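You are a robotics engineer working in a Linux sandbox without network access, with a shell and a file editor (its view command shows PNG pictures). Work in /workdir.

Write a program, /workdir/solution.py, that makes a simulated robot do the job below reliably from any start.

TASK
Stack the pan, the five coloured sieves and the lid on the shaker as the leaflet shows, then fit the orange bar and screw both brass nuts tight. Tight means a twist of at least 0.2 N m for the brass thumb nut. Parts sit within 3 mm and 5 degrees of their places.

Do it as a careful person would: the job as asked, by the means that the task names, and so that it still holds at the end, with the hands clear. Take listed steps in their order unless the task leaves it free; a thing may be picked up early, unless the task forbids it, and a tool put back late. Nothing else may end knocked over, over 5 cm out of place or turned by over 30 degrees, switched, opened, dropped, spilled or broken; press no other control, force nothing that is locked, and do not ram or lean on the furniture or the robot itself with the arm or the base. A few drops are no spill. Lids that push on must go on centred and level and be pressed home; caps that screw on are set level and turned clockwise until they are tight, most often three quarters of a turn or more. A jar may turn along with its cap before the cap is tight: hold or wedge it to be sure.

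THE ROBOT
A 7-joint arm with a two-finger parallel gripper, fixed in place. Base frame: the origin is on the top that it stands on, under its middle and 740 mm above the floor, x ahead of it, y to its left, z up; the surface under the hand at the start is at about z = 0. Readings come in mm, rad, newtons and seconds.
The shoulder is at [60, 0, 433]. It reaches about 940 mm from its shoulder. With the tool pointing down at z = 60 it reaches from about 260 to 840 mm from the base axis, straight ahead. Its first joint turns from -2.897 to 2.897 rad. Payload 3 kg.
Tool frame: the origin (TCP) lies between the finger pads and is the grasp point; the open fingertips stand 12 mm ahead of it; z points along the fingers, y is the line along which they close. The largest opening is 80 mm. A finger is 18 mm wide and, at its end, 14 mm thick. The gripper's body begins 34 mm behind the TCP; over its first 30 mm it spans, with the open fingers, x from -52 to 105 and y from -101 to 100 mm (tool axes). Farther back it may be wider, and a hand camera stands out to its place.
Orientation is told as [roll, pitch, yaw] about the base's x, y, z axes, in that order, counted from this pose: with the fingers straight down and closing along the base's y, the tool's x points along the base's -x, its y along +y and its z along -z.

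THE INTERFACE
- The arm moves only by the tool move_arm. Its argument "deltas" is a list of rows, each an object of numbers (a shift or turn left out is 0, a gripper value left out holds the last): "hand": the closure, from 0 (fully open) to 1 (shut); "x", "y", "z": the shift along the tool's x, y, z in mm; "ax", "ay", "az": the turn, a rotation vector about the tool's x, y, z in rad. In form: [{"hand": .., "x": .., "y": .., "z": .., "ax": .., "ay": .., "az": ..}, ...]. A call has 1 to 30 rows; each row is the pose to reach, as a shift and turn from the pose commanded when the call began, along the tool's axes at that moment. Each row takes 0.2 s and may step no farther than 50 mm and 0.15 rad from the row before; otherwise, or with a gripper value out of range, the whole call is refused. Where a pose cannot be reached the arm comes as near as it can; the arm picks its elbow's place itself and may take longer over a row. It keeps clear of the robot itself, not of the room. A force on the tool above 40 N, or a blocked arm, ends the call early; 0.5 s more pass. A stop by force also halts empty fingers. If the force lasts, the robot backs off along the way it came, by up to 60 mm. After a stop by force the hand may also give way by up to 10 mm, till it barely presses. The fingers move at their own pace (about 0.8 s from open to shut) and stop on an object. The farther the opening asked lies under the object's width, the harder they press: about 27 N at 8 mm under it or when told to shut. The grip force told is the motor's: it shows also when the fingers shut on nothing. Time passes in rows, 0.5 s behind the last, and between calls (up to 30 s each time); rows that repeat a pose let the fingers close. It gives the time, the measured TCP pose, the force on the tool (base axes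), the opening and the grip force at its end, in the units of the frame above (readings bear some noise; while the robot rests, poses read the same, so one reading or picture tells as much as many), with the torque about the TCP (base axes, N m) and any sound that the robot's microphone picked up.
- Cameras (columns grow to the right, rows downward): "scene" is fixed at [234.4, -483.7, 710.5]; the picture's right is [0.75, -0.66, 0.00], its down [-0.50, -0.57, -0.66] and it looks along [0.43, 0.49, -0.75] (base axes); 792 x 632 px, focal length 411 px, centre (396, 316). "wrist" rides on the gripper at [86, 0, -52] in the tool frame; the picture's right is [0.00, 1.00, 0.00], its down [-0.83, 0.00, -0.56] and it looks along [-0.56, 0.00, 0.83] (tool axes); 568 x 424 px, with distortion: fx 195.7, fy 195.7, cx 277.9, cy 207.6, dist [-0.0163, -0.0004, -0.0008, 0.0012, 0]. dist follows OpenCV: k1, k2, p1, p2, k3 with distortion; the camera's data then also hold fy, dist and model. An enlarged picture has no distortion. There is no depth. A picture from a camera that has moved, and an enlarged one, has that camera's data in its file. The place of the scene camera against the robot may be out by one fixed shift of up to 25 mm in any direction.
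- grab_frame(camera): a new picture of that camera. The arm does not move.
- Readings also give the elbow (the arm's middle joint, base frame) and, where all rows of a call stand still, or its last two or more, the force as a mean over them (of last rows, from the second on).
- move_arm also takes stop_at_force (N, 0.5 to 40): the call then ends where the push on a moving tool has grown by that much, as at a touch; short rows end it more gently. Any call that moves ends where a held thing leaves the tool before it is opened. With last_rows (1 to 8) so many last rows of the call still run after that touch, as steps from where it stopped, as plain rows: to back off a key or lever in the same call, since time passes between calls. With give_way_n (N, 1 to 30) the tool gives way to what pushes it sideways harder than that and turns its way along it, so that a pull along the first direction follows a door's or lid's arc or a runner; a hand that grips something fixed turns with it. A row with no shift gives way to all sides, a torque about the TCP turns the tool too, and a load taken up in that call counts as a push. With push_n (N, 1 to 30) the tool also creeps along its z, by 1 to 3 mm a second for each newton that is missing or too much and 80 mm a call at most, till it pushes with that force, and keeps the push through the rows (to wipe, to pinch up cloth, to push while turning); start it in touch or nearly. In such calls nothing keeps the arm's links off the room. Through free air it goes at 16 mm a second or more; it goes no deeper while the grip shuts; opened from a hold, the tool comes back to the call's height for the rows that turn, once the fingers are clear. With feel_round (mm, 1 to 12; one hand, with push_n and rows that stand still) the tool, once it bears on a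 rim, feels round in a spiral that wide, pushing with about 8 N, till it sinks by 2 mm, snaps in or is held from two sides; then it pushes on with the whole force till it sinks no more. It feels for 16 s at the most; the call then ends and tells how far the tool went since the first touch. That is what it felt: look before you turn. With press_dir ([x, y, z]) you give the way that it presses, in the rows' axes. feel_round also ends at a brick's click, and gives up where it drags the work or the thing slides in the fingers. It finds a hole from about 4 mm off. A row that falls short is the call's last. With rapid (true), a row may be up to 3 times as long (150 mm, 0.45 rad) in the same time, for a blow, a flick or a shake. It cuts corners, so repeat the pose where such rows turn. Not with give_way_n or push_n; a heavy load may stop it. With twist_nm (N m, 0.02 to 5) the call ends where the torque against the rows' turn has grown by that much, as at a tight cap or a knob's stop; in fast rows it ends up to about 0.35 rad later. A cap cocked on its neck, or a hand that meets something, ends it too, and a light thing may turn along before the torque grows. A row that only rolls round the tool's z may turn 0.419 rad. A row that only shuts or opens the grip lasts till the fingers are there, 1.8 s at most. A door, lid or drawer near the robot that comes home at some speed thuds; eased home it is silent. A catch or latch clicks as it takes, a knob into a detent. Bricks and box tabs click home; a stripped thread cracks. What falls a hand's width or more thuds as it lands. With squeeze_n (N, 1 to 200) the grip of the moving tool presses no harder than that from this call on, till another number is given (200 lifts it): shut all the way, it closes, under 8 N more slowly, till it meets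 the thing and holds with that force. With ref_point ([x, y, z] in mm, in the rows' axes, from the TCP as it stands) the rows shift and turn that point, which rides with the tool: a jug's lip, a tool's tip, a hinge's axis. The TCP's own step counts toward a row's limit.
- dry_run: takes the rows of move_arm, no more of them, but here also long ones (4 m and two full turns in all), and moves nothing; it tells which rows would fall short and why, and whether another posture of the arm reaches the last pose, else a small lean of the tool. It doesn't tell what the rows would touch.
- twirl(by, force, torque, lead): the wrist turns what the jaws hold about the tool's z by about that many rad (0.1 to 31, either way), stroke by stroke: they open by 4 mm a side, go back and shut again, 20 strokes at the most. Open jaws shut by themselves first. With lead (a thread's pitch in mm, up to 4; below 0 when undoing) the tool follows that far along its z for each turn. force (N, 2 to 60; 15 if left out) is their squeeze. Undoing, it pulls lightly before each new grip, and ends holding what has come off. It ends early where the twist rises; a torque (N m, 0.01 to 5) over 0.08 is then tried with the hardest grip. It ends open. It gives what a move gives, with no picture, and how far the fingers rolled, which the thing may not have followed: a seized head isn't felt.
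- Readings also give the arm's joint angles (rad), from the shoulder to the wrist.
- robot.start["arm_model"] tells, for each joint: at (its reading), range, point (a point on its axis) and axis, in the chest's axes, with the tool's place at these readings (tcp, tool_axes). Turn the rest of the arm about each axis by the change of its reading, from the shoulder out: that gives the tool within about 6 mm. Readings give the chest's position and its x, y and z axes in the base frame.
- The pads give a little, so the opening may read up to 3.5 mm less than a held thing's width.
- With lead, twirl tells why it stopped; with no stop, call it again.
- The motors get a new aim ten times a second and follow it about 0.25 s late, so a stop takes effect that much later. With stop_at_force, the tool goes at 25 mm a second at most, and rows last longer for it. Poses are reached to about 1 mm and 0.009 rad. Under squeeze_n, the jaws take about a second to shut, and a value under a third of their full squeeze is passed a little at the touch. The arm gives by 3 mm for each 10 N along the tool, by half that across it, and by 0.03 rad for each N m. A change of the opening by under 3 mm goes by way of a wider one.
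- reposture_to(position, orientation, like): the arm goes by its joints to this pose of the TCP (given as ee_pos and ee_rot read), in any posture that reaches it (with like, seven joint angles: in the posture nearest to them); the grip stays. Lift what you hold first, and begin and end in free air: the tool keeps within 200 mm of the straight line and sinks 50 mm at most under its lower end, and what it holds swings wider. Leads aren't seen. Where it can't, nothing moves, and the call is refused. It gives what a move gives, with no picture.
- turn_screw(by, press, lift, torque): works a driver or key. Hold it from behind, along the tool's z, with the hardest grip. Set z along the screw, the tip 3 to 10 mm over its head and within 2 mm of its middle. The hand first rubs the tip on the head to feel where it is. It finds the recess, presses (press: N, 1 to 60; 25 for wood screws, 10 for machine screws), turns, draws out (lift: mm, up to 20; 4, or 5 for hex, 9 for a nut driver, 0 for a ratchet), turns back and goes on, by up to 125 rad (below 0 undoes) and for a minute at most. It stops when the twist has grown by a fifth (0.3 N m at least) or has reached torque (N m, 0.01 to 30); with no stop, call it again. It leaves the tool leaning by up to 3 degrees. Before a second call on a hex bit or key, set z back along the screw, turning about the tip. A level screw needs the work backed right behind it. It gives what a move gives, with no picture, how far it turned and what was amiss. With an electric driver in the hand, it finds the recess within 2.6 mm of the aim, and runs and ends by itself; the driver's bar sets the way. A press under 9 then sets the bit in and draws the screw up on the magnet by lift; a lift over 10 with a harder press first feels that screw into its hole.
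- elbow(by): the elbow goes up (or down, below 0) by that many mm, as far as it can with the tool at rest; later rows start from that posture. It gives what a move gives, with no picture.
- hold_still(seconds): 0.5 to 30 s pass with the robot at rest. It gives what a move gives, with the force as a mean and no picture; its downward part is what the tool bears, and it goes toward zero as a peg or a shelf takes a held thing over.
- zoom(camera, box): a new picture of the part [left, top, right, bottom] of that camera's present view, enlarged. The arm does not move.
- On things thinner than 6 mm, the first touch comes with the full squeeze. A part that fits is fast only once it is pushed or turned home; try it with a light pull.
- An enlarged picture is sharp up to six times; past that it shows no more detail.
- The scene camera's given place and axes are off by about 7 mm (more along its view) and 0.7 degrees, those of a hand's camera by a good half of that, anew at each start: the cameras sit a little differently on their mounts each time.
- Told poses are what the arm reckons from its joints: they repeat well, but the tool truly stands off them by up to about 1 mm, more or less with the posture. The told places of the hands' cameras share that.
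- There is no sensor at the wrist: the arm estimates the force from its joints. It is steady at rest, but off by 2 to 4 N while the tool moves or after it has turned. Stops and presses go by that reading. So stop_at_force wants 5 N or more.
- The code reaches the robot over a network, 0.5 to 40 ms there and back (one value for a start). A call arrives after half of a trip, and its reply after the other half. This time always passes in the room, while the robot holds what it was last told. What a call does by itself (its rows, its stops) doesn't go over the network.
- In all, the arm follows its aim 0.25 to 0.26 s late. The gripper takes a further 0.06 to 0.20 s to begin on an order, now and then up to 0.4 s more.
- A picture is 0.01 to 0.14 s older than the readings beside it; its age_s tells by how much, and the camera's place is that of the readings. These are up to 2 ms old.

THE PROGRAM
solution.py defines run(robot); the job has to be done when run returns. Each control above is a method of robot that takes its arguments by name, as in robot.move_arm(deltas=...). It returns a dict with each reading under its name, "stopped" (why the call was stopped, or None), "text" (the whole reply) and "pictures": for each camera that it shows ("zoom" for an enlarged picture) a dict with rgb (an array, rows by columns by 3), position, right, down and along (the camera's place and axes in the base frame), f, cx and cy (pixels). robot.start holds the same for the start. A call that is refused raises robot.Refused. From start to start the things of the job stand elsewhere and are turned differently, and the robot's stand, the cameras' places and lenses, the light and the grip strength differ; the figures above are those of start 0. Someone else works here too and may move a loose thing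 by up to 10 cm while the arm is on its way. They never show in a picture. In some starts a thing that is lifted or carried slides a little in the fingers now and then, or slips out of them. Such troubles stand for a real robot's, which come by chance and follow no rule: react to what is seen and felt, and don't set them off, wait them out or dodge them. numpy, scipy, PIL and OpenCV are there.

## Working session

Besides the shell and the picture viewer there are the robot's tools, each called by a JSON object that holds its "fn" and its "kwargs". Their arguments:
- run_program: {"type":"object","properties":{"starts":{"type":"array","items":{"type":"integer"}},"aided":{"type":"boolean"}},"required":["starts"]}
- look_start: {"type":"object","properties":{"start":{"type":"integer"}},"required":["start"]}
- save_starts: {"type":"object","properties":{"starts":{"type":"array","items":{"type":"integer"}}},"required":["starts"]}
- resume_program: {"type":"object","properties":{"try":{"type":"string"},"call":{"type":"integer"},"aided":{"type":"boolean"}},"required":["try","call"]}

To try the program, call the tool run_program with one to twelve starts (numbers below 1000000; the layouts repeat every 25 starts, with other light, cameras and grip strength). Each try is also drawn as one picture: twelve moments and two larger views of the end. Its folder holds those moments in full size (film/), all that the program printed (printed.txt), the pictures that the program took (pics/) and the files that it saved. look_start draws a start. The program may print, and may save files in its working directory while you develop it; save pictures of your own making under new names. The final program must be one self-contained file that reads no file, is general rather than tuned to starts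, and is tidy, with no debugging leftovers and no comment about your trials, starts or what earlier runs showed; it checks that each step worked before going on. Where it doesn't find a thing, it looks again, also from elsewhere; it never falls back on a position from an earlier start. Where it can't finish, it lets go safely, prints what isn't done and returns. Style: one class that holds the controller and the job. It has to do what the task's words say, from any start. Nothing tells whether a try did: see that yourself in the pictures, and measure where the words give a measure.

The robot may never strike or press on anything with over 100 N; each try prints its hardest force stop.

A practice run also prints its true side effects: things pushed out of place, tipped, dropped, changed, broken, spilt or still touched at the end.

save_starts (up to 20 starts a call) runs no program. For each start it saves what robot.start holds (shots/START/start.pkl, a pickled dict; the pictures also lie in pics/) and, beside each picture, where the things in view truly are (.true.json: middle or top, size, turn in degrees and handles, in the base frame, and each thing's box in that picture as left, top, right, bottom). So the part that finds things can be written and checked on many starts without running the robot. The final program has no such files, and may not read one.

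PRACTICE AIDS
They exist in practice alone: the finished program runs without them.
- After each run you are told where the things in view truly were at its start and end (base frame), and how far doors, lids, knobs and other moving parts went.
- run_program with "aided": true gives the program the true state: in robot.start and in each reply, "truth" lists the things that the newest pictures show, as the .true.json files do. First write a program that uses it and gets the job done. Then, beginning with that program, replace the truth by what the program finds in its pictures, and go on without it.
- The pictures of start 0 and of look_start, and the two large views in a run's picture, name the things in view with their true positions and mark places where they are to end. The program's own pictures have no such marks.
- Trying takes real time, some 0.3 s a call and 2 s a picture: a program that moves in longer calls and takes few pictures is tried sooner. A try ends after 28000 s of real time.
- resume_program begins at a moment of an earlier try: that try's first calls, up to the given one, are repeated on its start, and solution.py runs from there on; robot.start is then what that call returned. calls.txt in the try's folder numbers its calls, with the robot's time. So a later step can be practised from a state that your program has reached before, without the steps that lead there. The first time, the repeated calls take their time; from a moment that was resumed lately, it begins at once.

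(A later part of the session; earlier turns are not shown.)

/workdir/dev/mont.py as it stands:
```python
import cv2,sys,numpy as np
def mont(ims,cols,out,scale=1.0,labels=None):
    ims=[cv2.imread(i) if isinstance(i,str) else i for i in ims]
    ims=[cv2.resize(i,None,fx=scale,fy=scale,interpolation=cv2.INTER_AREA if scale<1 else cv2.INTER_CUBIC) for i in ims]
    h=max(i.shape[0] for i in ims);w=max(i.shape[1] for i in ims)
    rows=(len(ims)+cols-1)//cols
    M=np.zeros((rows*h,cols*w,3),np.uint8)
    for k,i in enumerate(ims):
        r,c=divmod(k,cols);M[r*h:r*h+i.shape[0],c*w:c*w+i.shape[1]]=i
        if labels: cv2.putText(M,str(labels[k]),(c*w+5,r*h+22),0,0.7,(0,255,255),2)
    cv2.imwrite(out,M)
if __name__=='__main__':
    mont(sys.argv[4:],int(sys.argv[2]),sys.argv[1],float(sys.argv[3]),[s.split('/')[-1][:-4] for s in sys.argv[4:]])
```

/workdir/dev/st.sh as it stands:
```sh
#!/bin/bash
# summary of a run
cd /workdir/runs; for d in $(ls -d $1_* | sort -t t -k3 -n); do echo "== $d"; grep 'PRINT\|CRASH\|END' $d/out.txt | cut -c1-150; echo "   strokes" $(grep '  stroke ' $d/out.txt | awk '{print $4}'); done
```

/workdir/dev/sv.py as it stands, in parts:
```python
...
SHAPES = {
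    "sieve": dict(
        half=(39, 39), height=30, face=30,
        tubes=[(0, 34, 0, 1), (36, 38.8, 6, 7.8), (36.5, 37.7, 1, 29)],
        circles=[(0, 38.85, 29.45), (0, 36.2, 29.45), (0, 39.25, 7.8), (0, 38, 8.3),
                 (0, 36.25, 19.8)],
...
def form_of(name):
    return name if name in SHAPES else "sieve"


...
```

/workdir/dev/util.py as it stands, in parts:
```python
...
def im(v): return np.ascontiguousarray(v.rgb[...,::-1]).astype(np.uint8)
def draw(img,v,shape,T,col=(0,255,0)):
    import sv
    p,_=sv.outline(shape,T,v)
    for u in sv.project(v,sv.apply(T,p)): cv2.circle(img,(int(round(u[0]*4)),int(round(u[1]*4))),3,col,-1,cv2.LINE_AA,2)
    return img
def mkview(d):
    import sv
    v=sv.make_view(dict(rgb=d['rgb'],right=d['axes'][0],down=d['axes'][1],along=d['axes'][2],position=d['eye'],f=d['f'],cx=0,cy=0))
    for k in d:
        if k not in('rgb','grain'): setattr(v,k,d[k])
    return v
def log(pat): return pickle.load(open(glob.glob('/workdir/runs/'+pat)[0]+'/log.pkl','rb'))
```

{"fn": "run_program", "kwargs": {"starts": [2,8,17,19,5,6,7,9,11,12,13,14]}}

```text
start 2: the program ran to its end; ended at 388 s after 271 calls; force stops 0; side effects: none; picture: runs/026_start2/film.png
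truly, at the start (base frame, mm): sieve pan middle [740.0, -318.0, 15.0], turned -134.0 degrees; blue sieve middle [225.0, 31.0, 15.0], turned -63.0 degrees; green sieve middle [609.0, -359.0, 15.0], turned -97.0 degrees; yellow sieve middle [442.0, 24.0, 15.0], turned -169.0 degrees; red sieve middle [307.0, -156.0, 15.0], turned -22.0 degrees; black sieve middle [401.0, 179.0, 15.0], turned 12.0 degrees; sieve lid middle [660.0, -220.0, 14.0], turned 114.0 degrees; clamp bar middle [552.0, -99.0, 6.0], turned -45.0 degrees; brass thumb nut middle [474.0, -351.0, 7.0], turned 106.0 degrees; brass thumb nut middle [569.0, -180.0, 7.0], turned 69.0 degrees
truly, at the end (base frame, mm): sieve pan middle [470.0, -180.0, 51.0], turned -61.0 degrees; blue sieve middle [471.0, -181.0, 75.0], turned -89.0 degrees; green sieve middle [471.0, -181.0, 99.0], turned 114.0 degrees; yellow sieve middle [471.0, -181.0, 123.0], turned 132.0 degrees; red sieve middle [471.0, -181.0, 147.0], turned -83.0 degrees; black sieve middle [471.0, -180.0, 171.0], turned -62.0 degrees; sieve lid middle [471.0, -180.0, 194.0], turned 129.0 degrees; clamp bar middle [465.0, -278.0, 203.0], turned 38.0 degrees; brass thumb nut middle [474.0, -351.0, 7.0], turned 106.0 degrees; brass thumb nut middle [569.0, -180.0, 7.0], turned 69.0 degrees

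start 8: the program ran to its end; ended at 576 s after 389 calls; force stops 0; side effects: none; picture: runs/026_start8/film.png
truly, at the start (base frame, mm): sieve pan middle [728.0, -313.0, 15.0], turned 137.0 degrees; blue sieve middle [218.0, -33.0, 15.0], turned -68.0 degrees; green sieve middle [609.0, -380.0, 15.0], turned -60.0 degrees; yellow sieve middle [410.0, 13.0, 15.0], turned -18.0 degrees; red sieve middle [294.0, -222.0, 15.0], turned 51.0 degrees; black sieve middle [295.0, 107.0, 15.0], turned 114.0 degrees; sieve lid middle [613.0, -229.0, 14.0], turned -46.0 degrees; clamp bar middle [420.0, -351.0, 6.0], turned 140.0 degrees; brass thumb nut middle [688.0, -120.0, 7.0], turned -56.0 degrees; brass thumb nut middle [581.0, -295.0, 7.0], turned 137.0 degrees
truly, at the end (base frame, mm): sieve pan middle [470.0, -180.0, 51.0], turned -150.0 degrees; blue sieve middle [470.0, -180.0, 75.0], turned 108.0 degrees; green sieve middle [470.0, -181.0, 99.0], turned 135.0 degrees; yellow sieve middle [471.0, -181.0, 123.0], turned -92.0 degrees; red sieve middle [470.0, -181.0, 147.0], turned 51.0 degrees; black sieve middle [470.0, -180.0, 171.0], turned -37.0 degrees; sieve lid middle [470.0, -180.0, 194.0], turned -17.0 degrees; clamp bar middle [470.0, -181.0, 214.0], turned 135.0 degrees; brass thumb nut middle [418.0, -128.0, 227.0], turned -89.0 degrees; brass thumb nut middle [523.0, -233.0, 227.0], turned 118.0 degrees; sieve leaflet middle [730.0, 22.0, 133.0], turned -45.0 degrees; bearing bar middle [737.0, -433.0, 15.0], turned -45.0 degrees

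start 17: the program ran to its end; ended at 613 s after 411 calls; force stops 0; side effects: none; picture: runs/026_start17/film.png
truly, at the start (base frame, mm): sieve pan middle [860.0, -271.0, 15.0], turned -44.0 degrees; blue sieve middle [244.0, -29.0, 15.0], turned -47.0 degrees; green sieve middle [547.0, -415.0, 15.0], turned 120.0 degrees; yellow sieve middle [379.0, -274.0, 15.0], turned -126.0 degrees; red sieve middle [424.0, -39.0, 15.0], turned -73.0 degrees; black sieve middle [346.0, 104.0, 15.0], turned -132.0 degrees; sieve lid middle [687.0, -306.0, 14.0], turned -87.0 degrees; clamp bar middle [315.0, -175.0, 6.0], turned -130.0 degrees; brass thumb nut middle [486.0, -356.0, 7.0], turned 15.0 degrees; brass thumb nut middle [770.0, -380.0, 7.0], turned -60.0 degrees; sieve leaflet middle [741.0, 31.0, 133.0], turned -40.0 degrees; yellow t-shirt middle [277.0, 234.0, 35.0], its own corners (two of the hem, then the upper outer ends) [[337.0, 288.0, 2.0], [296.0, 221.0, 1.0], [195.0, 292.0, 1.0], [371.0, 225.0, 3.0]], the middle of its top edge [174.0, 206.0, 2.0], 17% lying open
truly, at the end (base frame, mm): sieve pan middle [505.0, -216.0, 51.0], turned 20.0 degrees; blue sieve middle [505.0, -216.0, 75.0], turned 87.0 degrees; green sieve middle [505.0, -216.0, 99.0], turned 134.0 degrees; yellow sieve middle [505.0, -215.0, 123.0], turned -128.0 degrees; red sieve middle [505.0, -215.0, 147.0], turned -104.0 degrees; black sieve middle [505.0, -216.0, 171.0], turned 169.0 degrees; sieve lid middle [505.0, -215.0, 194.0], turned -102.0 degrees; clamp bar middle [505.0, -216.0, 214.0], turned -45.0 degrees; brass thumb nut middle [453.0, -163.0, 227.0], turned -7.0 degrees; brass thumb nut middle [558.0, -268.0, 227.0], turned -82.0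 degrees; sieve leaflet middle [741.0, 31.0, 133.0], turned -40.0 degrees; bearing bar middle [772.0, -468.0, 15.0], turned -45.0 degrees

start 19: the program ran to its end; ended at 326 s after 231 calls; force stops 0; side effects: none; picture: runs/026_start19/film.png
truly, at the start (base frame, mm): sieve pan middle [780.0, -347.0, 15.0], turned -48.0 degrees; blue sieve middle [248.0, -24.0, 15.0], turned -62.0 degrees; green sieve middle [421.0, -413.0, 15.0], turned -117.0 degrees; yellow sieve middle [479.0, -57.0, 15.0], turned -19.0 degrees; red sieve middle [305.0, -283.0, 15.0], turned 169.0 degrees; black sieve middle [351.0, 44.0, 15.0], turned -32.0 degrees; sieve lid middle [711.0, -242.0, 14.0], turned -75.0 degrees; clamp bar middle [468.0, -287.0, 6.0], turned 133.0 degrees; brass thumb nut middle [607.0, -468.0, 7.0], turned -156.0 degrees; brass thumb nut middle [638.0, -413.0, 7.0], turned 12.0 degrees; yellow t-shirt middle [277.0, 234.0, 35.0], its own corners (two of the hem, then the upper outer ends) [[337.0, 288.0, 2.0], [296.0, 221.0, 1.0], [195.0, 292.0, 1.0], [371.0, 225.0, 3.0]], the middle of its top edge [174.0, 206.0, 2.0], 17% lying open
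truly, at the end (base frame, mm): sieve pan middle [505.0, -215.0, 51.0], turned -3.0 degrees; blue sieve middle [505.0, -215.0, 75.0], turned 119.0 degrees; green sieve middle [505.0, -215.0, 99.0], turned -72.0 degrees; yellow sieve middle [506.0, -215.0, 123.0], turned -154.0 degrees; red sieve middle [505.0, -216.0, 147.0], turned 168.0 degrees; black sieve middle [505.0, -216.0, 171.0], turned -164.0 degrees; sieve lid middle [505.0, -216.0, 194.0], turned -90.0 degrees; clamp bar middle [468.0, -287.0, 6.0], turned 133.0 degrees; brass thumb nut middle [607.0, -468.0, 7.0], turned -156.0 degrees; brass thumb nut middle [638.0, -413.0, 7.0], turned 12.0 degrees

start 5: the program ran to its end; ended at 94 s after 68 calls; force stops 0; side effects: sv pan is still touched; picture: runs/026_start5/film.png
truly, at the start (base frame, mm): sieve pan middle [750.0, 258.0, 15.0], turned 9.0 degrees; blue sieve middle [233.0, 109.0, 15.0], turned -36.0 degrees; green sieve middle [576.0, 79.0, 15.0], turned 68.0 degrees; yellow sieve middle [324.0, 335.0, 15.0], turned 124.0 degrees; red sieve middle [432.0, 17.0, 15.0], turned -89.0 degrees; black sieve middle [203.0, 266.0, 15.0], turned -89.0 degrees; sieve lid middle [627.0, 220.0, 14.0], turned 17.0 degrees; clamp bar middle [478.0, 345.0, 6.0], turned -36.0 degrees; brass thumb nut middle [766.0, 23.0, 7.0], turned 129.0 degrees; brass thumb nut middle [723.0, 373.0, 7.0], turned -150.0 degrees; sieve leaflet middle [478.0, 526.0, 133.0], turned 1.0 degrees
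truly, at the end (base frame, mm): sieve pan middle [460.0, 206.0, 54.0], turned 101.0 degrees; blue sieve middle [233.0, 109.0, 15.0], turned -36.0 degrees; green sieve middle [576.0, 79.0, 15.0], turned 68.0 degrees; yellow sieve middle [324.0, 335.0, 15.0], turned 124.0 degrees; red sieve middle [432.0, 17.0, 15.0], turned -89.0 degrees; black sieve middle [203.0, 266.0, 15.0], turned -89.0 degrees; sieve lid middle [627.0, 220.0, 14.0], turned 17.0 degrees; clamp bar middle [478.0, 345.0, 6.0], turned -36.0 degrees; brass thumb nut middle [766.0, 23.0, 7.0], turned 129.0 degrees; brass thumb nut middle [723.0, 373.0, 7.0], turned -150.0 degrees; sieve leaflet middle [478.0, 526.0, 133.0], turned 1.0 degrees; bearing bar middle [827.0, 215.0, 15.0], turned 0.0 degrees; bearing bar middle [875.0, 215.0, 15.0], turned 0.0 degrees; black thumb nut middle [865.0, 320.0, 7.0], turned 0.0 degrees

start 6: the program ran to its end; ended at 644 s after 462 calls; force stops 1, the hardest at 40 N; side effects: none; picture: runs/026_start6/film.png
truly, at the start (base frame, mm): sieve pan middle [284.0, -763.0, 15.0], turned -78.0 degrees; blue sieve middle [16.0, -456.0, 15.0], turned -30.0 degrees; green sieve middle [-7.0, -658.0, 15.0], turned -68.0 degrees; yellow sieve middle [296.0, -292.0, 15.0], turned 86.0 degrees; red sieve middle [27.0, -311.0, 15.0], turned 134.0 degrees; black sieve middle [187.0, -273.0, 15.0], turned -85.0 degrees; sieve lid middle [260.0, -628.0, 14.0], turned -54.0 degrees; clamp bar middle [293.0, -461.0, 6.0], turned -70.0 degrees; brass thumb nut middle [78.0, -783.0, 7.0], turned 125.0 degrees; brass thumb nut middle [161.0, -616.0, 7.0], turned -43.0 degrees; sieve leaflet middle [482.0, -426.0, 133.0], turned -90.0 degrees
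truly, at the end (base frame, mm): sieve pan middle [155.0, -461.0, 51.0], turned -3.0 degrees; blue sieve middle [154.0, -461.0, 75.0], turned 0.0 degrees; green sieve middle [155.0, -461.0, 99.0], turned -39.0 degrees; yellow sieve middle [154.0, -461.0, 123.0], turned 41.0 degrees; red sieve middle [154.0, -461.0, 147.0], turned 134.0 degrees; black sieve middle [154.0, -460.0, 171.0], turned -115.0 degrees; sieve lid middle [155.0, -460.0, 194.0], turned -99.0 degrees; clamp bar middle [154.0, -461.0, 214.0], turned -90.0 degrees; brass thumb nut middle [155.0, -534.0, 227.0], turned 103.0 degrees; brass thumb nut middle [155.0, -386.0, 227.0], turned -87.0 degrees; sieve leaflet middle [482.0, -426.0, 133.0], turned -90.0 degrees; bearing bar middle [165.0, -827.0, 15.0], turned -90.0 degrees

start 7: the program ran to its end; ended at 662 s after 456 calls; force stops 0; side effects: none; picture: runs/026_start7/film.png
truly, at the start (base frame, mm): sieve pan middle [710.0, -347.0, 15.0], turned -34.0 degrees; blue sieve middle [239.0, -32.0, 15.0], turned -100.0 degrees; green sieve middle [449.0, -457.0, 15.0], turned -138.0 degrees; yellow sieve middle [419.0, 56.0, 15.0], turned -77.0 degrees; red sieve middle [553.0, -69.0, 15.0], turned -19.0 degrees; black sieve middle [292.0, 115.0, 15.0], turned -67.0 degrees; sieve lid middle [652.0, -203.0, 14.0], turned 47.0 degrees; clamp bar middle [327.0, -176.0, 6.0], turned 123.0 degrees; brass thumb nut middle [606.0, -341.0, 7.0], turned 27.0 degrees; brass thumb nut middle [525.0, -310.0, 7.0], turned 158.0 degrees; yellow t-shirt middle [241.0, 270.0, 35.0], its own corners (two of the hem, then the upper outer ends) [[301.0, 323.0, 2.0], [261.0, 257.0, 1.0], [160.0, 327.0, 1.0], [336.0, 261.0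, 3.0]], the middle of its top edge [139.0, 242.0, 2.0], 17% lying open; sieve leaflet middle [711.0, 23.0, 133.0], turned -42.0 degrees
truly, at the end (base frame, mm): sieve pan middle [470.0, -180.0, 51.0], turned 42.0 degrees; blue sieve middle [470.0, -180.0, 75.0], turned -56.0 degrees; green sieve middle [470.0, -180.0, 99.0], turned -109.0 degrees; yellow sieve middle [470.0, -180.0, 123.0], turned -123.0 degrees; red sieve middle [470.0, -180.0, 147.0], turned 86.0 degrees; black sieve middle [471.0, -180.0, 171.0], turned 124.0 degrees; sieve lid middle [471.0, -180.0, 194.0], turned 65.0 degrees; clamp bar middle [470.0, -181.0, 214.0], turned 135.0 degrees; brass thumb nut middle [418.0, -128.0, 227.0], turned 32.0 degrees; brass thumb nut middle [523.0, -233.0, 227.0], turned 127.0 degrees; sieve leaflet middle [711.0, 23.0, 133.0], turned -42.0 degrees; bearing bar middle [737.0, -433.0, 15.0], turned -45.0 degrees

start 9: the program ran to its end; ended at 693 s after 454 calls; force stops 0; side effects: none; picture: runs/026_start9/film.png
truly, at the start (base frame, mm): sieve pan middle [598.0, -329.0, 15.0], turned 139.0 degrees; blue sieve middle [302.0, -87.0, 15.0], turned -77.0 degrees; green sieve middle [471.0, -383.0, 15.0], turned 5.0 degrees; yellow sieve middle [459.0, 13.0, 15.0], turned -69.0 degrees; red sieve middle [371.0, -295.0, 15.0], turned -113.0 degrees; black sieve middle [329.0, 129.0, 15.0], turned -18.0 degrees; sieve lid middle [721.0, -288.0, 14.0], turned 49.0 degrees; clamp bar middle [574.0, -103.0, 6.0], turned 104.0 degrees; brass thumb nut middle [516.0, -467.0, 7.0], turned -107.0 degrees; brass thumb nut middle [653.0, -487.0, 7.0], turned 83.0 degrees; sieve leaflet middle [685.0, 38.0, 133.0], turned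 -46.0 degrees
truly, at the end (base frame, mm): sieve pan middle [470.0, -181.0, 51.0], turned 52.0 degrees; blue sieve middle [470.0, -181.0, 75.0], turned 135.0 degrees; green sieve middle [470.0, -181.0, 99.0], turned 20.0 degrees; yellow sieve middle [470.0, -181.0, 123.0], turned -158.0 degrees; red sieve middle [470.0, -181.0, 147.0], turned -10.0 degrees; black sieve middle [470.0, -180.0, 171.0], turned 178.0 degrees; sieve lid middle [470.0, -180.0, 194.0], turned 19.0 degrees; clamp bar middle [470.0, -181.0, 214.0], turned -45.0 degrees; brass thumb nut middle [523.0, -233.0, 227.0], turned -98.0 degrees; brass thumb nut middle [418.0, -128.0, 227.0], turned 69.0 degrees; sieve leaflet middle [685.0, 38.0, 133.0], turned -46.0 degrees; bearing bar middle [737.0, -433.0, 15.0], turned -45.0 degrees

start 11: the program ran to its end; ended at 710 s after 459 calls; force stops 0; side effects: none; picture: runs/026_start11/film.png
truly, at the start (base frame, mm): sieve pan middle [764.0, -349.0, 15.0], turned 60.0 degrees; blue sieve middle [221.0, -41.0, 15.0], turned -88.0 degrees; green sieve middle [509.0, -522.0, 15.0], turned -23.0 degrees; yellow sieve middle [461.0, 10.0, 15.0], turned -38.0 degrees; red sieve middle [355.0, -125.0, 15.0], turned -5.0 degrees; black sieve middle [413.0, 144.0, 15.0], turned 131.0 degrees; sieve lid middle [671.0, -281.0, 14.0], turned -40.0 degrees; clamp bar middle [580.0, -117.0, 6.0], turned -62.0 degrees; brass thumb nut middle [707.0, -457.0, 7.0], turned 76.0 degrees; brass thumb nut middle [625.0, -510.0, 7.0], turned -121.0 degrees
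truly, at the end (base frame, mm): sieve pan middle [505.0, -216.0, 51.0], turned 86.0 degrees; blue sieve middle [504.0, -216.0, 75.0], turned 2.0 degrees; green sieve middle [505.0, -216.0, 99.0], turned 9.0 degrees; yellow sieve middle [505.0, -216.0, 123.0], turned 20.0 degrees; red sieve middle [504.0, -216.0, 147.0], turned -20.0 degrees; black sieve middle [504.0, -215.0, 171.0], turned 71.0 degrees; sieve lid middle [505.0, -215.0, 194.0], turned -70.0 degrees; clamp bar middle [504.0, -216.0, 214.0], turned -45.0 degrees; brass thumb nut middle [453.0, -163.0, 227.0], turned -110.0 degrees; brass thumb nut middle [558.0, -268.0, 227.0], turned -128.0 degrees; sieve leaflet middle [748.0, -33.0, 133.0], turned -47.0 degrees; bearing bar middle [772.0, -468.0, 15.0], turned -45.0 degrees

start 12: the program ran to its end; ended at 399 s after 284 calls; force stops 0; side effects: none; picture: runs/026_start12/film.png
truly, at the start (base frame, mm): sieve pan middle [305.0, 786.0, 15.0], turned 36.0 degrees; blue sieve middle [-45.0, 263.0, 15.0], turned 26.0 degrees; green sieve middle [332.0, 575.0, 15.0], turned -45.0 degrees; yellow sieve middle [316.0, 352.0, 15.0], turned -178.0 degrees; red sieve middle [108.0, 298.0, 15.0], turned 53.0 degrees; black sieve middle [-170.0, 388.0, 15.0], turned 54.0 degrees; sieve lid middle [219.0, 677.0, 14.0], turned 18.0 degrees; clamp bar middle [48.0, 528.0, 6.0], turned 26.0 degrees; brass thumb nut middle [457.0, 462.0, 7.0], turned 45.0 degrees; brass thumb nut middle [476.0, 601.0, 7.0], turned 116.0 degrees
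truly, at the end (base frame, mm): sieve pan middle [181.0, 470.0, 51.0], turned -136.0 degrees; blue sieve middle [181.0, 470.0, 75.0], turned -68.0 degrees; green sieve middle [180.0, 470.0, 99.0], turned 16.0 degrees; yellow sieve middle [180.0, 471.0, 123.0], turned -167.0 degrees; red sieve middle [181.0, 471.0, 147.0], turned -22.0 degrees; black sieve middle [181.0, 470.0, 171.0], turned -61.0 degrees; sieve lid middle [180.0, 471.0, 194.0], turned 18.0 degrees; clamp bar middle [48.0, 528.0, 6.0], turned 26.0 degrees; brass thumb nut middle [457.0, 462.0, 7.0], turned 45.0 degrees; sieve leaflet middle [11.0, 716.0, 133.0], turned 46.0 degrees; bearing bar middle [433.0, 737.0, 15.0], turned 45.0 degrees

start 13: the program ran to its end; ended at 615 s after 421 calls; force stops 0; side effects: none; picture: runs/026_start13/film.png
truly, at the start (base frame, mm): sieve pan middle [765.0, -312.0, 15.0], turned -172.0 degrees; blue sieve middle [240.0, -71.0, 15.0], turned -106.0 degrees; green sieve middle [538.0, -563.0, 15.0], turned -93.0 degrees; yellow sieve middle [634.0, -129.0, 15.0], turned 64.0 degrees; red sieve middle [395.0, -98.0, 15.0], turned 9.0 degrees; black sieve middle [471.0, -1.0, 15.0], turned 44.0 degrees; sieve lid middle [558.0, -358.0, 14.0], turned -55.0 degrees; clamp bar middle [342.0, -296.0, 6.0], turned -105.0 degrees; brass thumb nut middle [448.0, -401.0, 7.0], turned -131.0 degrees; brass thumb nut middle [515.0, -442.0, 7.0], turned 140.0 degrees; sieve leaflet middle [738.0, 26.0, 133.0], turned -39.0 degrees
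truly, at the end (base frame, mm): sieve pan middle [505.0, -216.0, 51.0], turned -97.0 degrees; blue sieve middle [505.0, -216.0, 75.0], turned -107.0 degrees; green sieve middle [505.0, -216.0, 99.0], turned -47.0 degrees; yellow sieve middle [506.0, -216.0, 123.0], turned 33.0 degrees; red sieve middle [506.0, -216.0, 147.0], turned -7.0 degrees; black sieve middle [506.0, -216.0, 171.0], turned -17.0 degrees; sieve lid middle [505.0, -216.0, 194.0], turned -56.0 degrees; clamp bar middle [506.0, -216.0, 214.0], turned -45.0 degrees; brass thumb nut middle [453.0, -163.0, 227.0], turned 100.0 degrees; brass thumb nut middle [558.0, -268.0, 227.0], turned 124.0 degrees; sieve leaflet middle [738.0, 26.0, 133.0], turned -39.0 degrees; bearing bar middle [772.0, -468.0, 15.0], turned -45.0 degrees

start 14: the program ran to its end; ended at 408 s after 298 calls; force stops 0; side effects: sv nut0 is still touched; picture: runs/026_start14/film.png
truly, at the start (base frame, mm): sieve pan middle [326.0, -735.0, 15.0], turned 62.0 degrees; blue sieve middle [12.0, -177.0, 15.0], turned -117.0 degrees; green sieve middle [24.0, -604.0, 15.0], turned -15.0 degrees; yellow sieve middle [216.0, -275.0, 15.0], turned 150.0 degrees; red sieve middle [58.0, -287.0, 15.0], turned -68.0 degrees; black sieve middle [-65.0, -414.0, 15.0], turned 16.0 degrees; sieve lid middle [235.0, -625.0, 14.0], turned -90.0 degrees; clamp bar middle [239.0, -448.0, 6.0], turned -66.0 degrees; brass thumb nut middle [107.0, -645.0, 7.0], turned -167.0 degrees; brass thumb nut middle [-26.0, -791.0, 7.0], turned -84.0 degrees
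truly, at the end (base frame, mm): sieve pan middle [105.0, -460.0, 51.0], turned 63.0 degrees; blue sieve middle [105.0, -460.0, 75.0], turned -21.0 degrees; green sieve middle [104.0, -459.0, 99.0], turned 17.0 degrees; yellow sieve middle [105.0, -459.0, 123.0], turned 119.0 degrees; red sieve middle [105.0, -459.0, 147.0], turned -67.0 degrees; black sieve middle [105.0, -459.0, 171.0], turned 30.0 degrees; sieve lid middle [105.0, -459.0, 194.0], turned -105.0 degrees; clamp bar middle [105.0, -460.0, 214.0], turned -90.0 degrees; brass thumb nut middle [105.0, -384.0, 244.0], turned -167.0 degrees; brass thumb nut middle [-26.0, -791.0, 7.0], turned -84.0 degrees; sieve leaflet middle [435.0, -424.0, 133.0], turned -96.0 degrees
```

```bash
cd /workdir/dev; ./st.sh 026
```

```text
== 026_start2
  92.7 PRINT the blue needs another grip
 112.1 PRINT the blue isn't where it was seen
 337.2 PRINT the bar didn't go down into its place
 340.2 PRINT the bar slipped out of the fingers
 387.8 PRINT the bar is nowhere to be seen
 387.8 CRASH Traceback (most recent call last):
 387.8 END grip 19.7 real 593 shaker [ 470.28 -180.65] -44.9
   strokes
== 026_start5
  62.1 PRINT the pan didn't go down into its place
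  73.0 PRINT the pan didn't go down into its place
  83.3 PRINT the pan didn't go down into its place
  94.1 PRINT the pan didn't go down into its place
  94.1 CRASH Traceback (most recent call last):
  94.1 END grip 40.9 real 199 shaker [459.24 206.09] -0.2
   strokes
== 026_start6
 258.3 PRINT the bar didn't go down into its place
 300.1 PRINT the nut didn't go down into its place
 522.8 PRINT the nut didn't go down into its place
 643.9 PRINT done 10
 643.9 END grip 35.0 real 822 shaker [ 155.12 -461.29] -89.6
   strokes 0.39- 0.42- 0.45- 0.39+ 0.37+
== 026_start7
  92.1 PRINT the blue needs another grip
 110.6 PRINT the blue isn't where it was seen
 493.4 PRINT the nut doesn't sit in its place
 662.2 PRINT done 10
 662.2 END grip 35.9 real 854 shaker [ 470.35 -180.89] -45.1
   strokes 0.46+ 0.29+ 0.53+
== 026_start8
  91.9 PRINT the blue needs another grip
 576.3 PRINT done 10
 576.3 END grip 21.8 real 732 shaker [ 469.34 -180.6 ] -45.0
   strokes 0.31+ 0.32+
== 026_start9
 205.2 PRINT the red slipped out of the fingers
 257.2 PRINT the black slipped out of the fingers
 324.1 PRINT the lid slipped out of the fingers
 692.5 PRINT done 10
 692.5 END grip 25.2 real 902 shaker [ 469.2 -180.2] -45.0
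   strokes 0.28+ 0.39+ 0.43+
== 026_start11
  51.8 PRINT the pan slipped out of the fingers
  77.2 PRINT the pan slipped out of the fingers
 149.4 PRINT the blue needs another grip
 228.6 PRINT the yellow slipped out of the fingers
 256.8 PRINT the yellow slipped out of the fingers
 709.7 PRINT done 10
 709.7 END grip 38.8 real 923 shaker [ 505.05 -215.53] -44.9
   strokes 0.36+ 0.37+
== 026_start12
  59.6 PRINT the pan needs another grip
 125.5 PRINT the blue needs another grip
 224.3 PRINT there is no clear way for the arm
 345.1 PRINT the hand can't get at the bar
 359.1 PRINT the hand can't get at the bar
 378.7 PRINT the hand can't get at the bar
 399.2 PRINT the hand can't get at the bar
 399.2 CRASH Traceback (most recent call last):
 399.2 END grip 44.1 real 617 shaker [180.3  469.92] 45.2
   strokes
== 026_start13
  11.1 PRINT there is no clear way for the arm
 245.2 PRINT the lid slipped out of the fingers
 268.9 PRINT the lid slipped out of the fingers
 615.4 PRINT done 10
 615.4 END grip 35.7 real 797 shaker [ 505.14 -215.96] -45.1
   strokes 0.28+ 0.33+ 0.36+
== 026_start14
 130.9 PRINT the blue needs another grip
 377.9 PRINT the nut didn't go down into its place
 387.8 PRINT the nut didn't go down into its place
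 398.8 PRINT the nut didn't go down into its place
 408.4 PRINT the nut didn't go down into its place
 408.4 CRASH Traceback (most recent call last):
 408.4 END grip 31.0 real 650 shaker [ 104.08 -459.49] -90.0
   strokes
== 026_start17
  58.9 PRINT the pan needs another grip
 129.4 PRINT the blue needs another grip
 612.7 PRINT done 10
 612.7 END grip 41.3 real 835 shaker [ 505.03 -215.16] -45.0
   strokes 0.50+ 0.40+
== 026_start19
  11.0 PRINT there is no clear way for the arm
 225.5 PRINT the fingers didn't close on the black
 300.5 PRINT the hand can't get at the bar
 306.2 PRINT the hand can't get at the bar
 316.2 PRINT the hand can't get at the bar
 325.9 PRINT the hand can't get at the bar
 325.9 CRASH Traceback (most recent call last):
 325.9 END grip 28.8 real 551 shaker [ 505.65 -215.64] -45.2
   strokes
```

```bash
cd /workdir/runs; f(){ grep -v 'route\|survey' | cut -c1-200; }; grep -A16 'FIT pan' 026_start5/out.txt | head -19 | f; echo; grep -A14 'FIT bar' 026_start2/out.txt | head -16| f; echo;  grep -A22 'FIT nut' 026_start14/out.txt | head -22 | f; echo; grep -A44 'FIT bar' 026_start6/out.txt | f | grep 'NOTE\|lower_onto'
```

```text
  23.3 FIT pan
  28.0  plan plan_grasp 0.8s ('12.1', '(251.1,54.6,77.0|z 0.000,0.000,-1.0|x -90)', '(251.1,54.6,27.0|z 0.000,0.000,-1.0|x -90)', '[ 0.38  1.    0.    1.48  0.    0.67 -1.19]')
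  43.8   meas 11 pick_up/pick_up pan q0.76 (291.1,53.3,-0.1|z 0.003,-0.002,1.0|x 0) d [ 2.9 -1.3 -0.1]
  49.6  plan plan_delivery 3.1s ('10.4', '(0.1,-161.5,92.9|z -0.007,-0.000,-1.0|x 0)', '(0.1,-36.5,62.9|z -0.007,-0.000,-1.0|x 0)', '[-0.18  0.48  0.14  2.59 -0.68  0.11 -2.52]')
  54.7   meas 12 measure_held pan q0.90 (-0.6,-124.6,65.7|z 0.005,0.006,1.0|x 90) d [ 0.3  0.3 -0.3]
  56.5   meas 13 measure_held/lower_onto pan q0.92 (-0.3,-0.0,66.0|z -0.002,0.001,1.0|x 90) d [ 0.   0.1 -0. ]
  62.1    mv lower_onto [ 0.7  1.4 -2.1  3.7  1.   3.8] [1.8, -1.3, 2.8] 2.0
  62.1   meas 14 measure_held/lower_onto pan q0.88 (1.0,-1.0,38.2|z -0.001,-0.013,1.0|x 90) d [ 0.3 -0.   0.3]
  62.1 PRINT the pan didn't go down into its place
  63.3 FIT pan
  63.3  plan plan_delivery 2.4s ('8.7', '(0.3,-161.9,93.2|z -0.004,-0.006,-1.0|x 0)', '(0.3,-36.9,63.2|z -0.004,-0.006,-1.0|x 0)', '[-0.16  0.47  0.13  2.59 -0.68  0.1  -2.51]')
  65.1   meas 15 measure_held pan q0.90 (-0.4,-126.4,65.2|z -0.003,0.010,1.0|x 90) d [-0.3 -0.1 -0.3]
  67.1   meas 16 measure_held/lower_onto pan q0.88 (-0.7,1.0,65.9|z -0.004,0.010,1.0|x 90) d [0.  0.1 0. ]
  73.0    mv lower_onto [ 0.7  0.1 -2.3 13.1 -3.4  0.7] [-0.8, -2.4, 5.7] 2.0
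  73.0   meas 17 measure_held/lower_onto pan q0.88 (0.4,0.8,39.4|z 0.010,-0.037,1.0|x 90) d [0.5 0.2 0.9]
  73.0 PRINT the pan didn't go down into its place

 304.7 FIT bar
 304.7  plan plan_grasp 0.9s ('48.5', '(-80.2,116.0,64.5|z 0.000,0.000,-1.0|x -180)', '(-80.2,116.0,14.5|z 0.000,0.000,-1.0|x -180)', '[-0.1   0.59 -0.    2.49 -0.    0.06  0.69]')
 312.7   meas 61 pick_up/pick_up bar q0.98 (-0.5,115.1,0.1|z -0.004,-0.000,1.0|x 0) d [-0.3 -1.2  0.1]
 318.4  plan plan_delivery 0.3s ('4.0', '(-80.0,-125.3,269.8|z 0.000,-0.000,-1.0|x 180)', '(-80.0,-0.3,222.8|z 0.000,-0.000,-1.0|x 180)', '[-0.51 -0.33 -0.19  2.9  -0.11  0.56  0.19]')
 327.3   meas 62 measure_held bar q0.95 (2.2,-125.3,255.8|z -0.038,-0.001,1.0|x 0) d [ 2.2 -0.6  0.9]
 329.2   meas 63 measure_held/lower_onto bar q0.99 (2.4,-0.6,255.9|z -0.038,-0.003,1.0|x 0) d [0.6 0.1 0.1]
 337.2    mv lower_onto [-0.5  0.4 -1.2 -1.  -5.7  2.4] [5.1, -5.5, 0.5] 23.9
 337.2   meas 64 measure_held/lower_onto bar q0.58 (-0.9,0.3,210.6|z -0.001,0.001,1.0|x 0) d [-1.5  0.1  1.2]
 337.2 PRINT the bar didn't go down into its place
 338.3 FIT bar
 338.3  plan plan_delivery 0.1s ('3.4', '(-80.7,-124.4,270.5|z -0.036,-0.003,-1.0|x 180)', '(-80.7,0.6,223.5|z -0.036,-0.003,-1.0|x 180)', '[-0.33 -0.33 -0.39  2.88 -0.22  0.62  0.27]')
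 340.2   NOTE travel (-77.5,-109.1,270.3|z -0.032,0.002,-1.0|x 180) [0.7, -0.9, -0.5] 0.0 stopped: the held thing left the tool; the commanded pose is now the measured one
 340.2 PRINT the bar slipped out of the fingers
 342.4 FIT bar

 353.9 FIT nut
 353.9  plan plan_grasp 0.6s ('22.1', '(185.2,2.8,66.6|z -0.296,0.000,-1.0|x -0)', '(185.2,2.8,16.6|z -0.296,0.000,-1.0|x -0)', '[-1.52  1.01  0.02  1.42  0.    1.   -3.08]')
 360.6   meas 77 pick_up/pick_up nut q0.93 (185.5,2.1,-0.4|z 0.001,-0.001,1.0|x 0) d [ 0.3 -0.7 -0.4]
 366.4  plan plan_delivery 0.6s ('4.5', '(-74.4,-124.8,273.9|z -0.294,-0.003,-1.0|x 0)', '(-74.4,0.2,243.9|z -0.294,-0.003,-1.0|x 0)', '[-2.6  -0.06  0.84  2.53 -0.02  0.95 -3.32]')
 371.1   meas 78 measure_held nut q0.84 (-73.0,-124.9,257.7|z -0.002,0.000,1.0|x 0) d [1.2 0.3 0.1]
 373.0   meas 79 measure_held/lower_onto nut q0.87 (-71.8,0.9,257.2|z -0.005,-0.003,1.0|x 0) d [0.5 0.1 0.1]
 377.9   NOTE move (-75.8,-0.2,253.4|z -0.294,-0.012,-1.0|x 0) [-1.7, -0.4, 0.4] 25.7 stopped in row 4: the force on the tool changed by as much as was asked; the commanded pose now lies on the row's 
 377.9    mv lower_onto [-2.7  0.1 -9.6 -6.5  3.7 -1.8] [-1.7, -0.4, 0.4] 25.7
 377.9   meas 80 measure_held/lower_onto nut q0.76 (-73.1,-0.1,237.3|z -0.003,0.006,1.0|x 0) d [0.5 0.1 0.1]
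 377.9 PRINT the nut didn't go down into its place
 379.0 FIT nut
 379.0  plan plan_delivery 0.1s ('3.2', '(-76.6,-125.2,273.6|z -0.297,-0.005,-1.0|x 0)', '(-76.6,-0.2,243.6|z -0.297,-0.005,-1.0|x 0)', '[-2.65 -0.07  0.89  2.53 -0.01  0.95 -3.33]')
 381.2   meas 81 measure_held nut q0.86 (-74.0,-125.5,257.5|z -0.000,0.003,1.0|x -0) d [-0.6 -0.2 -0.1]
 383.1   meas 82 measure_held/lower_onto nut q0.84 (-75.4,-0.3,256.6|z -0.001,0.000,1.0|x -0) d [-0.   0.1 -0. ]
 387.8   NOTE move (-76.1,-0.6,253.4|z -0.299,-0.008,-1.0|x -0) [0.5, 0.2, 1.0] 25.7 stopped in row 3: the force on the tool changed by as much as was asked; the commanded pose now lies on the row's l
 387.8    mv lower_onto [-3.1  0.5 -9.4 -2.7 -3.2  4.9] [0.5, 0.2, 1.0] 25.7
 387.8   meas 83 measure_held/lower_onto nut q0.80 (-73.6,-0.5,237.3|z 0.002,0.005,1.0|x -0) d [0.6 0.1 0.1]
 387.8 PRINT the nut didn't go down into its place
 388.9 FIT nut
 388.9  plan plan_delivery 0.1s ('3.0', '(-76.5,-125.2,273.6|z -0.297,-0.005,-1.0|x 0)', '(-76.5,-0.2,243.6|z -0.297,-0.005,-1.0|x 0)', '[-2.64 -0.07  0.89  2.53 -0.01  0.95 -3.33]')

 253.2   meas 48 measure_held/lower_onto bar q0.90 (0.2,1.2,254.2|z 0.003,-0.006,1.0|x 0) d [-0.   0.1  0. ]
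 258.3   NOTE move (0.2,-0.4,252.2|z -0.143,-0.003,-1.0|x -0) [0.5, -0.1, -3.3] 23.6 stopped in row 6: the force on the tool changed by as much as was asked; the commanded pose now lies on the row's l
 258.3    mv lower_onto [ -3.9  -0.2 -27.9   0.8   4.3   1.6] [0.5, -0.1, -3.3] 23.6
 258.3   meas 49 measure_held/lower_onto bar q0.94 (0.3,0.2,235.7|z 0.001,0.005,1.0|x 0) d [-0.  -0.1 -0.2]
 262.8   meas 51 measure_held/lower_onto bar q0.92 (-0.4,0.8,255.5|z -0.007,-0.007,1.0|x -0) d [-0.1  0.1  0. ]
 271.1    mv lower_onto [ 0.4 -0.1 -0.3 -2.6 -2.9  1.7] [3.2, 1.9, 0.6] 23.6
 271.1   meas 52 measure_held/lower_onto bar q0.94 (0.4,-0.0,207.9|z 0.006,0.006,1.0|x 0) d [-0.  -0.1 -0. ]
 295.1   meas 56 measure_held/lower_onto nut q0.82 (-73.9,-0.5,256.7|z -0.005,0.006,1.0|x -15) d [-0.  -0.   0.1]
 300.1   NOTE move (-74.9,0.4,253.7|z -0.425,-0.107,-0.9|x -165) [0.3, 0.0, 0.9] 25.5 stopped in row 5: the force on the tool changed by as much as was asked; the commanded pose now lies on the row's 
 300.1    mv lower_onto [ 4.3  0.  -7.9 -3.   1.8  1.6] [0.3, 0.0, 0.9] 25.5
 300.1   meas 57 measure_held/lower_onto nut q0.76 (-74.5,-0.1,236.2|z 0.006,-0.001,1.0|x -15) d [-0.1 -0.   0. ]
 304.4   meas 59 measure_held/lower_onto nut q0.80 (-74.1,0.3,257.1|z -0.009,0.004,1.0|x -15) d [-0.  -0.1  0.1]
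 310.7   NOTE move (-75.7,0.7,245.1|z -0.425,-0.108,-0.9|x -165) [0.1, 0.2, 0.2] 25.5 stopped in row 8: the force on the tool changed by as much as was asked; the commanded pose now lies on the row's 
 310.7    mv lower_onto [ 1.   0.5  0.2 -0.4 -2.7 -1.2] [0.1, 0.2, 0.2] 25.5
 310.7   meas 60 measure_held/lower_onto nut q0.81 (-75.3,0.2,227.3|z -0.003,0.001,1.0|x -15) d [-0.3 -0.2 -0.1]
 456.9   NOTE roll (-74.9,-1.1,234.6|z 0.005,0.003,-1.0|x -83) [-1.7, -2.1, -1.1] 26.0 stopped in row 7: the force on the tool passed its limit at 40 N (the readings are from after the stop); the comm
 517.2   meas 65 measure_held/lower_onto nut q0.90 (73.4,-0.7,257.3|z -0.006,0.003,1.0|x 0) d [-0.1 -0.1  0.1]
 522.8   NOTE move (74.8,0.9,252.7|z 0.125,0.079,-1.0|x -150) [-0.3, -0.8, 0.2] 26.0 stopped in row 7: the force on the tool changed by as much as was asked; the commanded pose now lies on the row's l
 522.8    mv lower_onto [-1.7 -0.1 -9.7  4.3 -1.3 -2.7] [-0.3, -0.8, 0.2] 26.0
 522.8   meas 66 measure_held/lower_onto nut q0.82 (74.1,-0.3,237.2|z 0.003,0.007,1.0|x 0) d [-0.2 -0.2  0.1]
```

```bash
cd /workdir/dev; cat > t14.py <<'E'
from sv import *
from util import *
ims=[];lab=[]
for pat,i in (('026_start5',13),('026_start5',14),('026_start2',63),('026_start14',79),('026_start14',80),('026_start6',56),('026_start6',48),('026_start6',65),('026_start2',64)):
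    S,L=log(pat); d=L[i]; v=mkview(d); img=im(v)
    draw(img,v,SHAPES['shaker'],S,(0,0,255)); draw(img,v,SHAPES[form_of(d['name'])],d['pose'])
    ims.append(img); lab.append(pat[4:]+' %d'%i)
mont(ims,3,'a.png',.85,lab)
E
python3 t14.py
```

```text
(no output)
```

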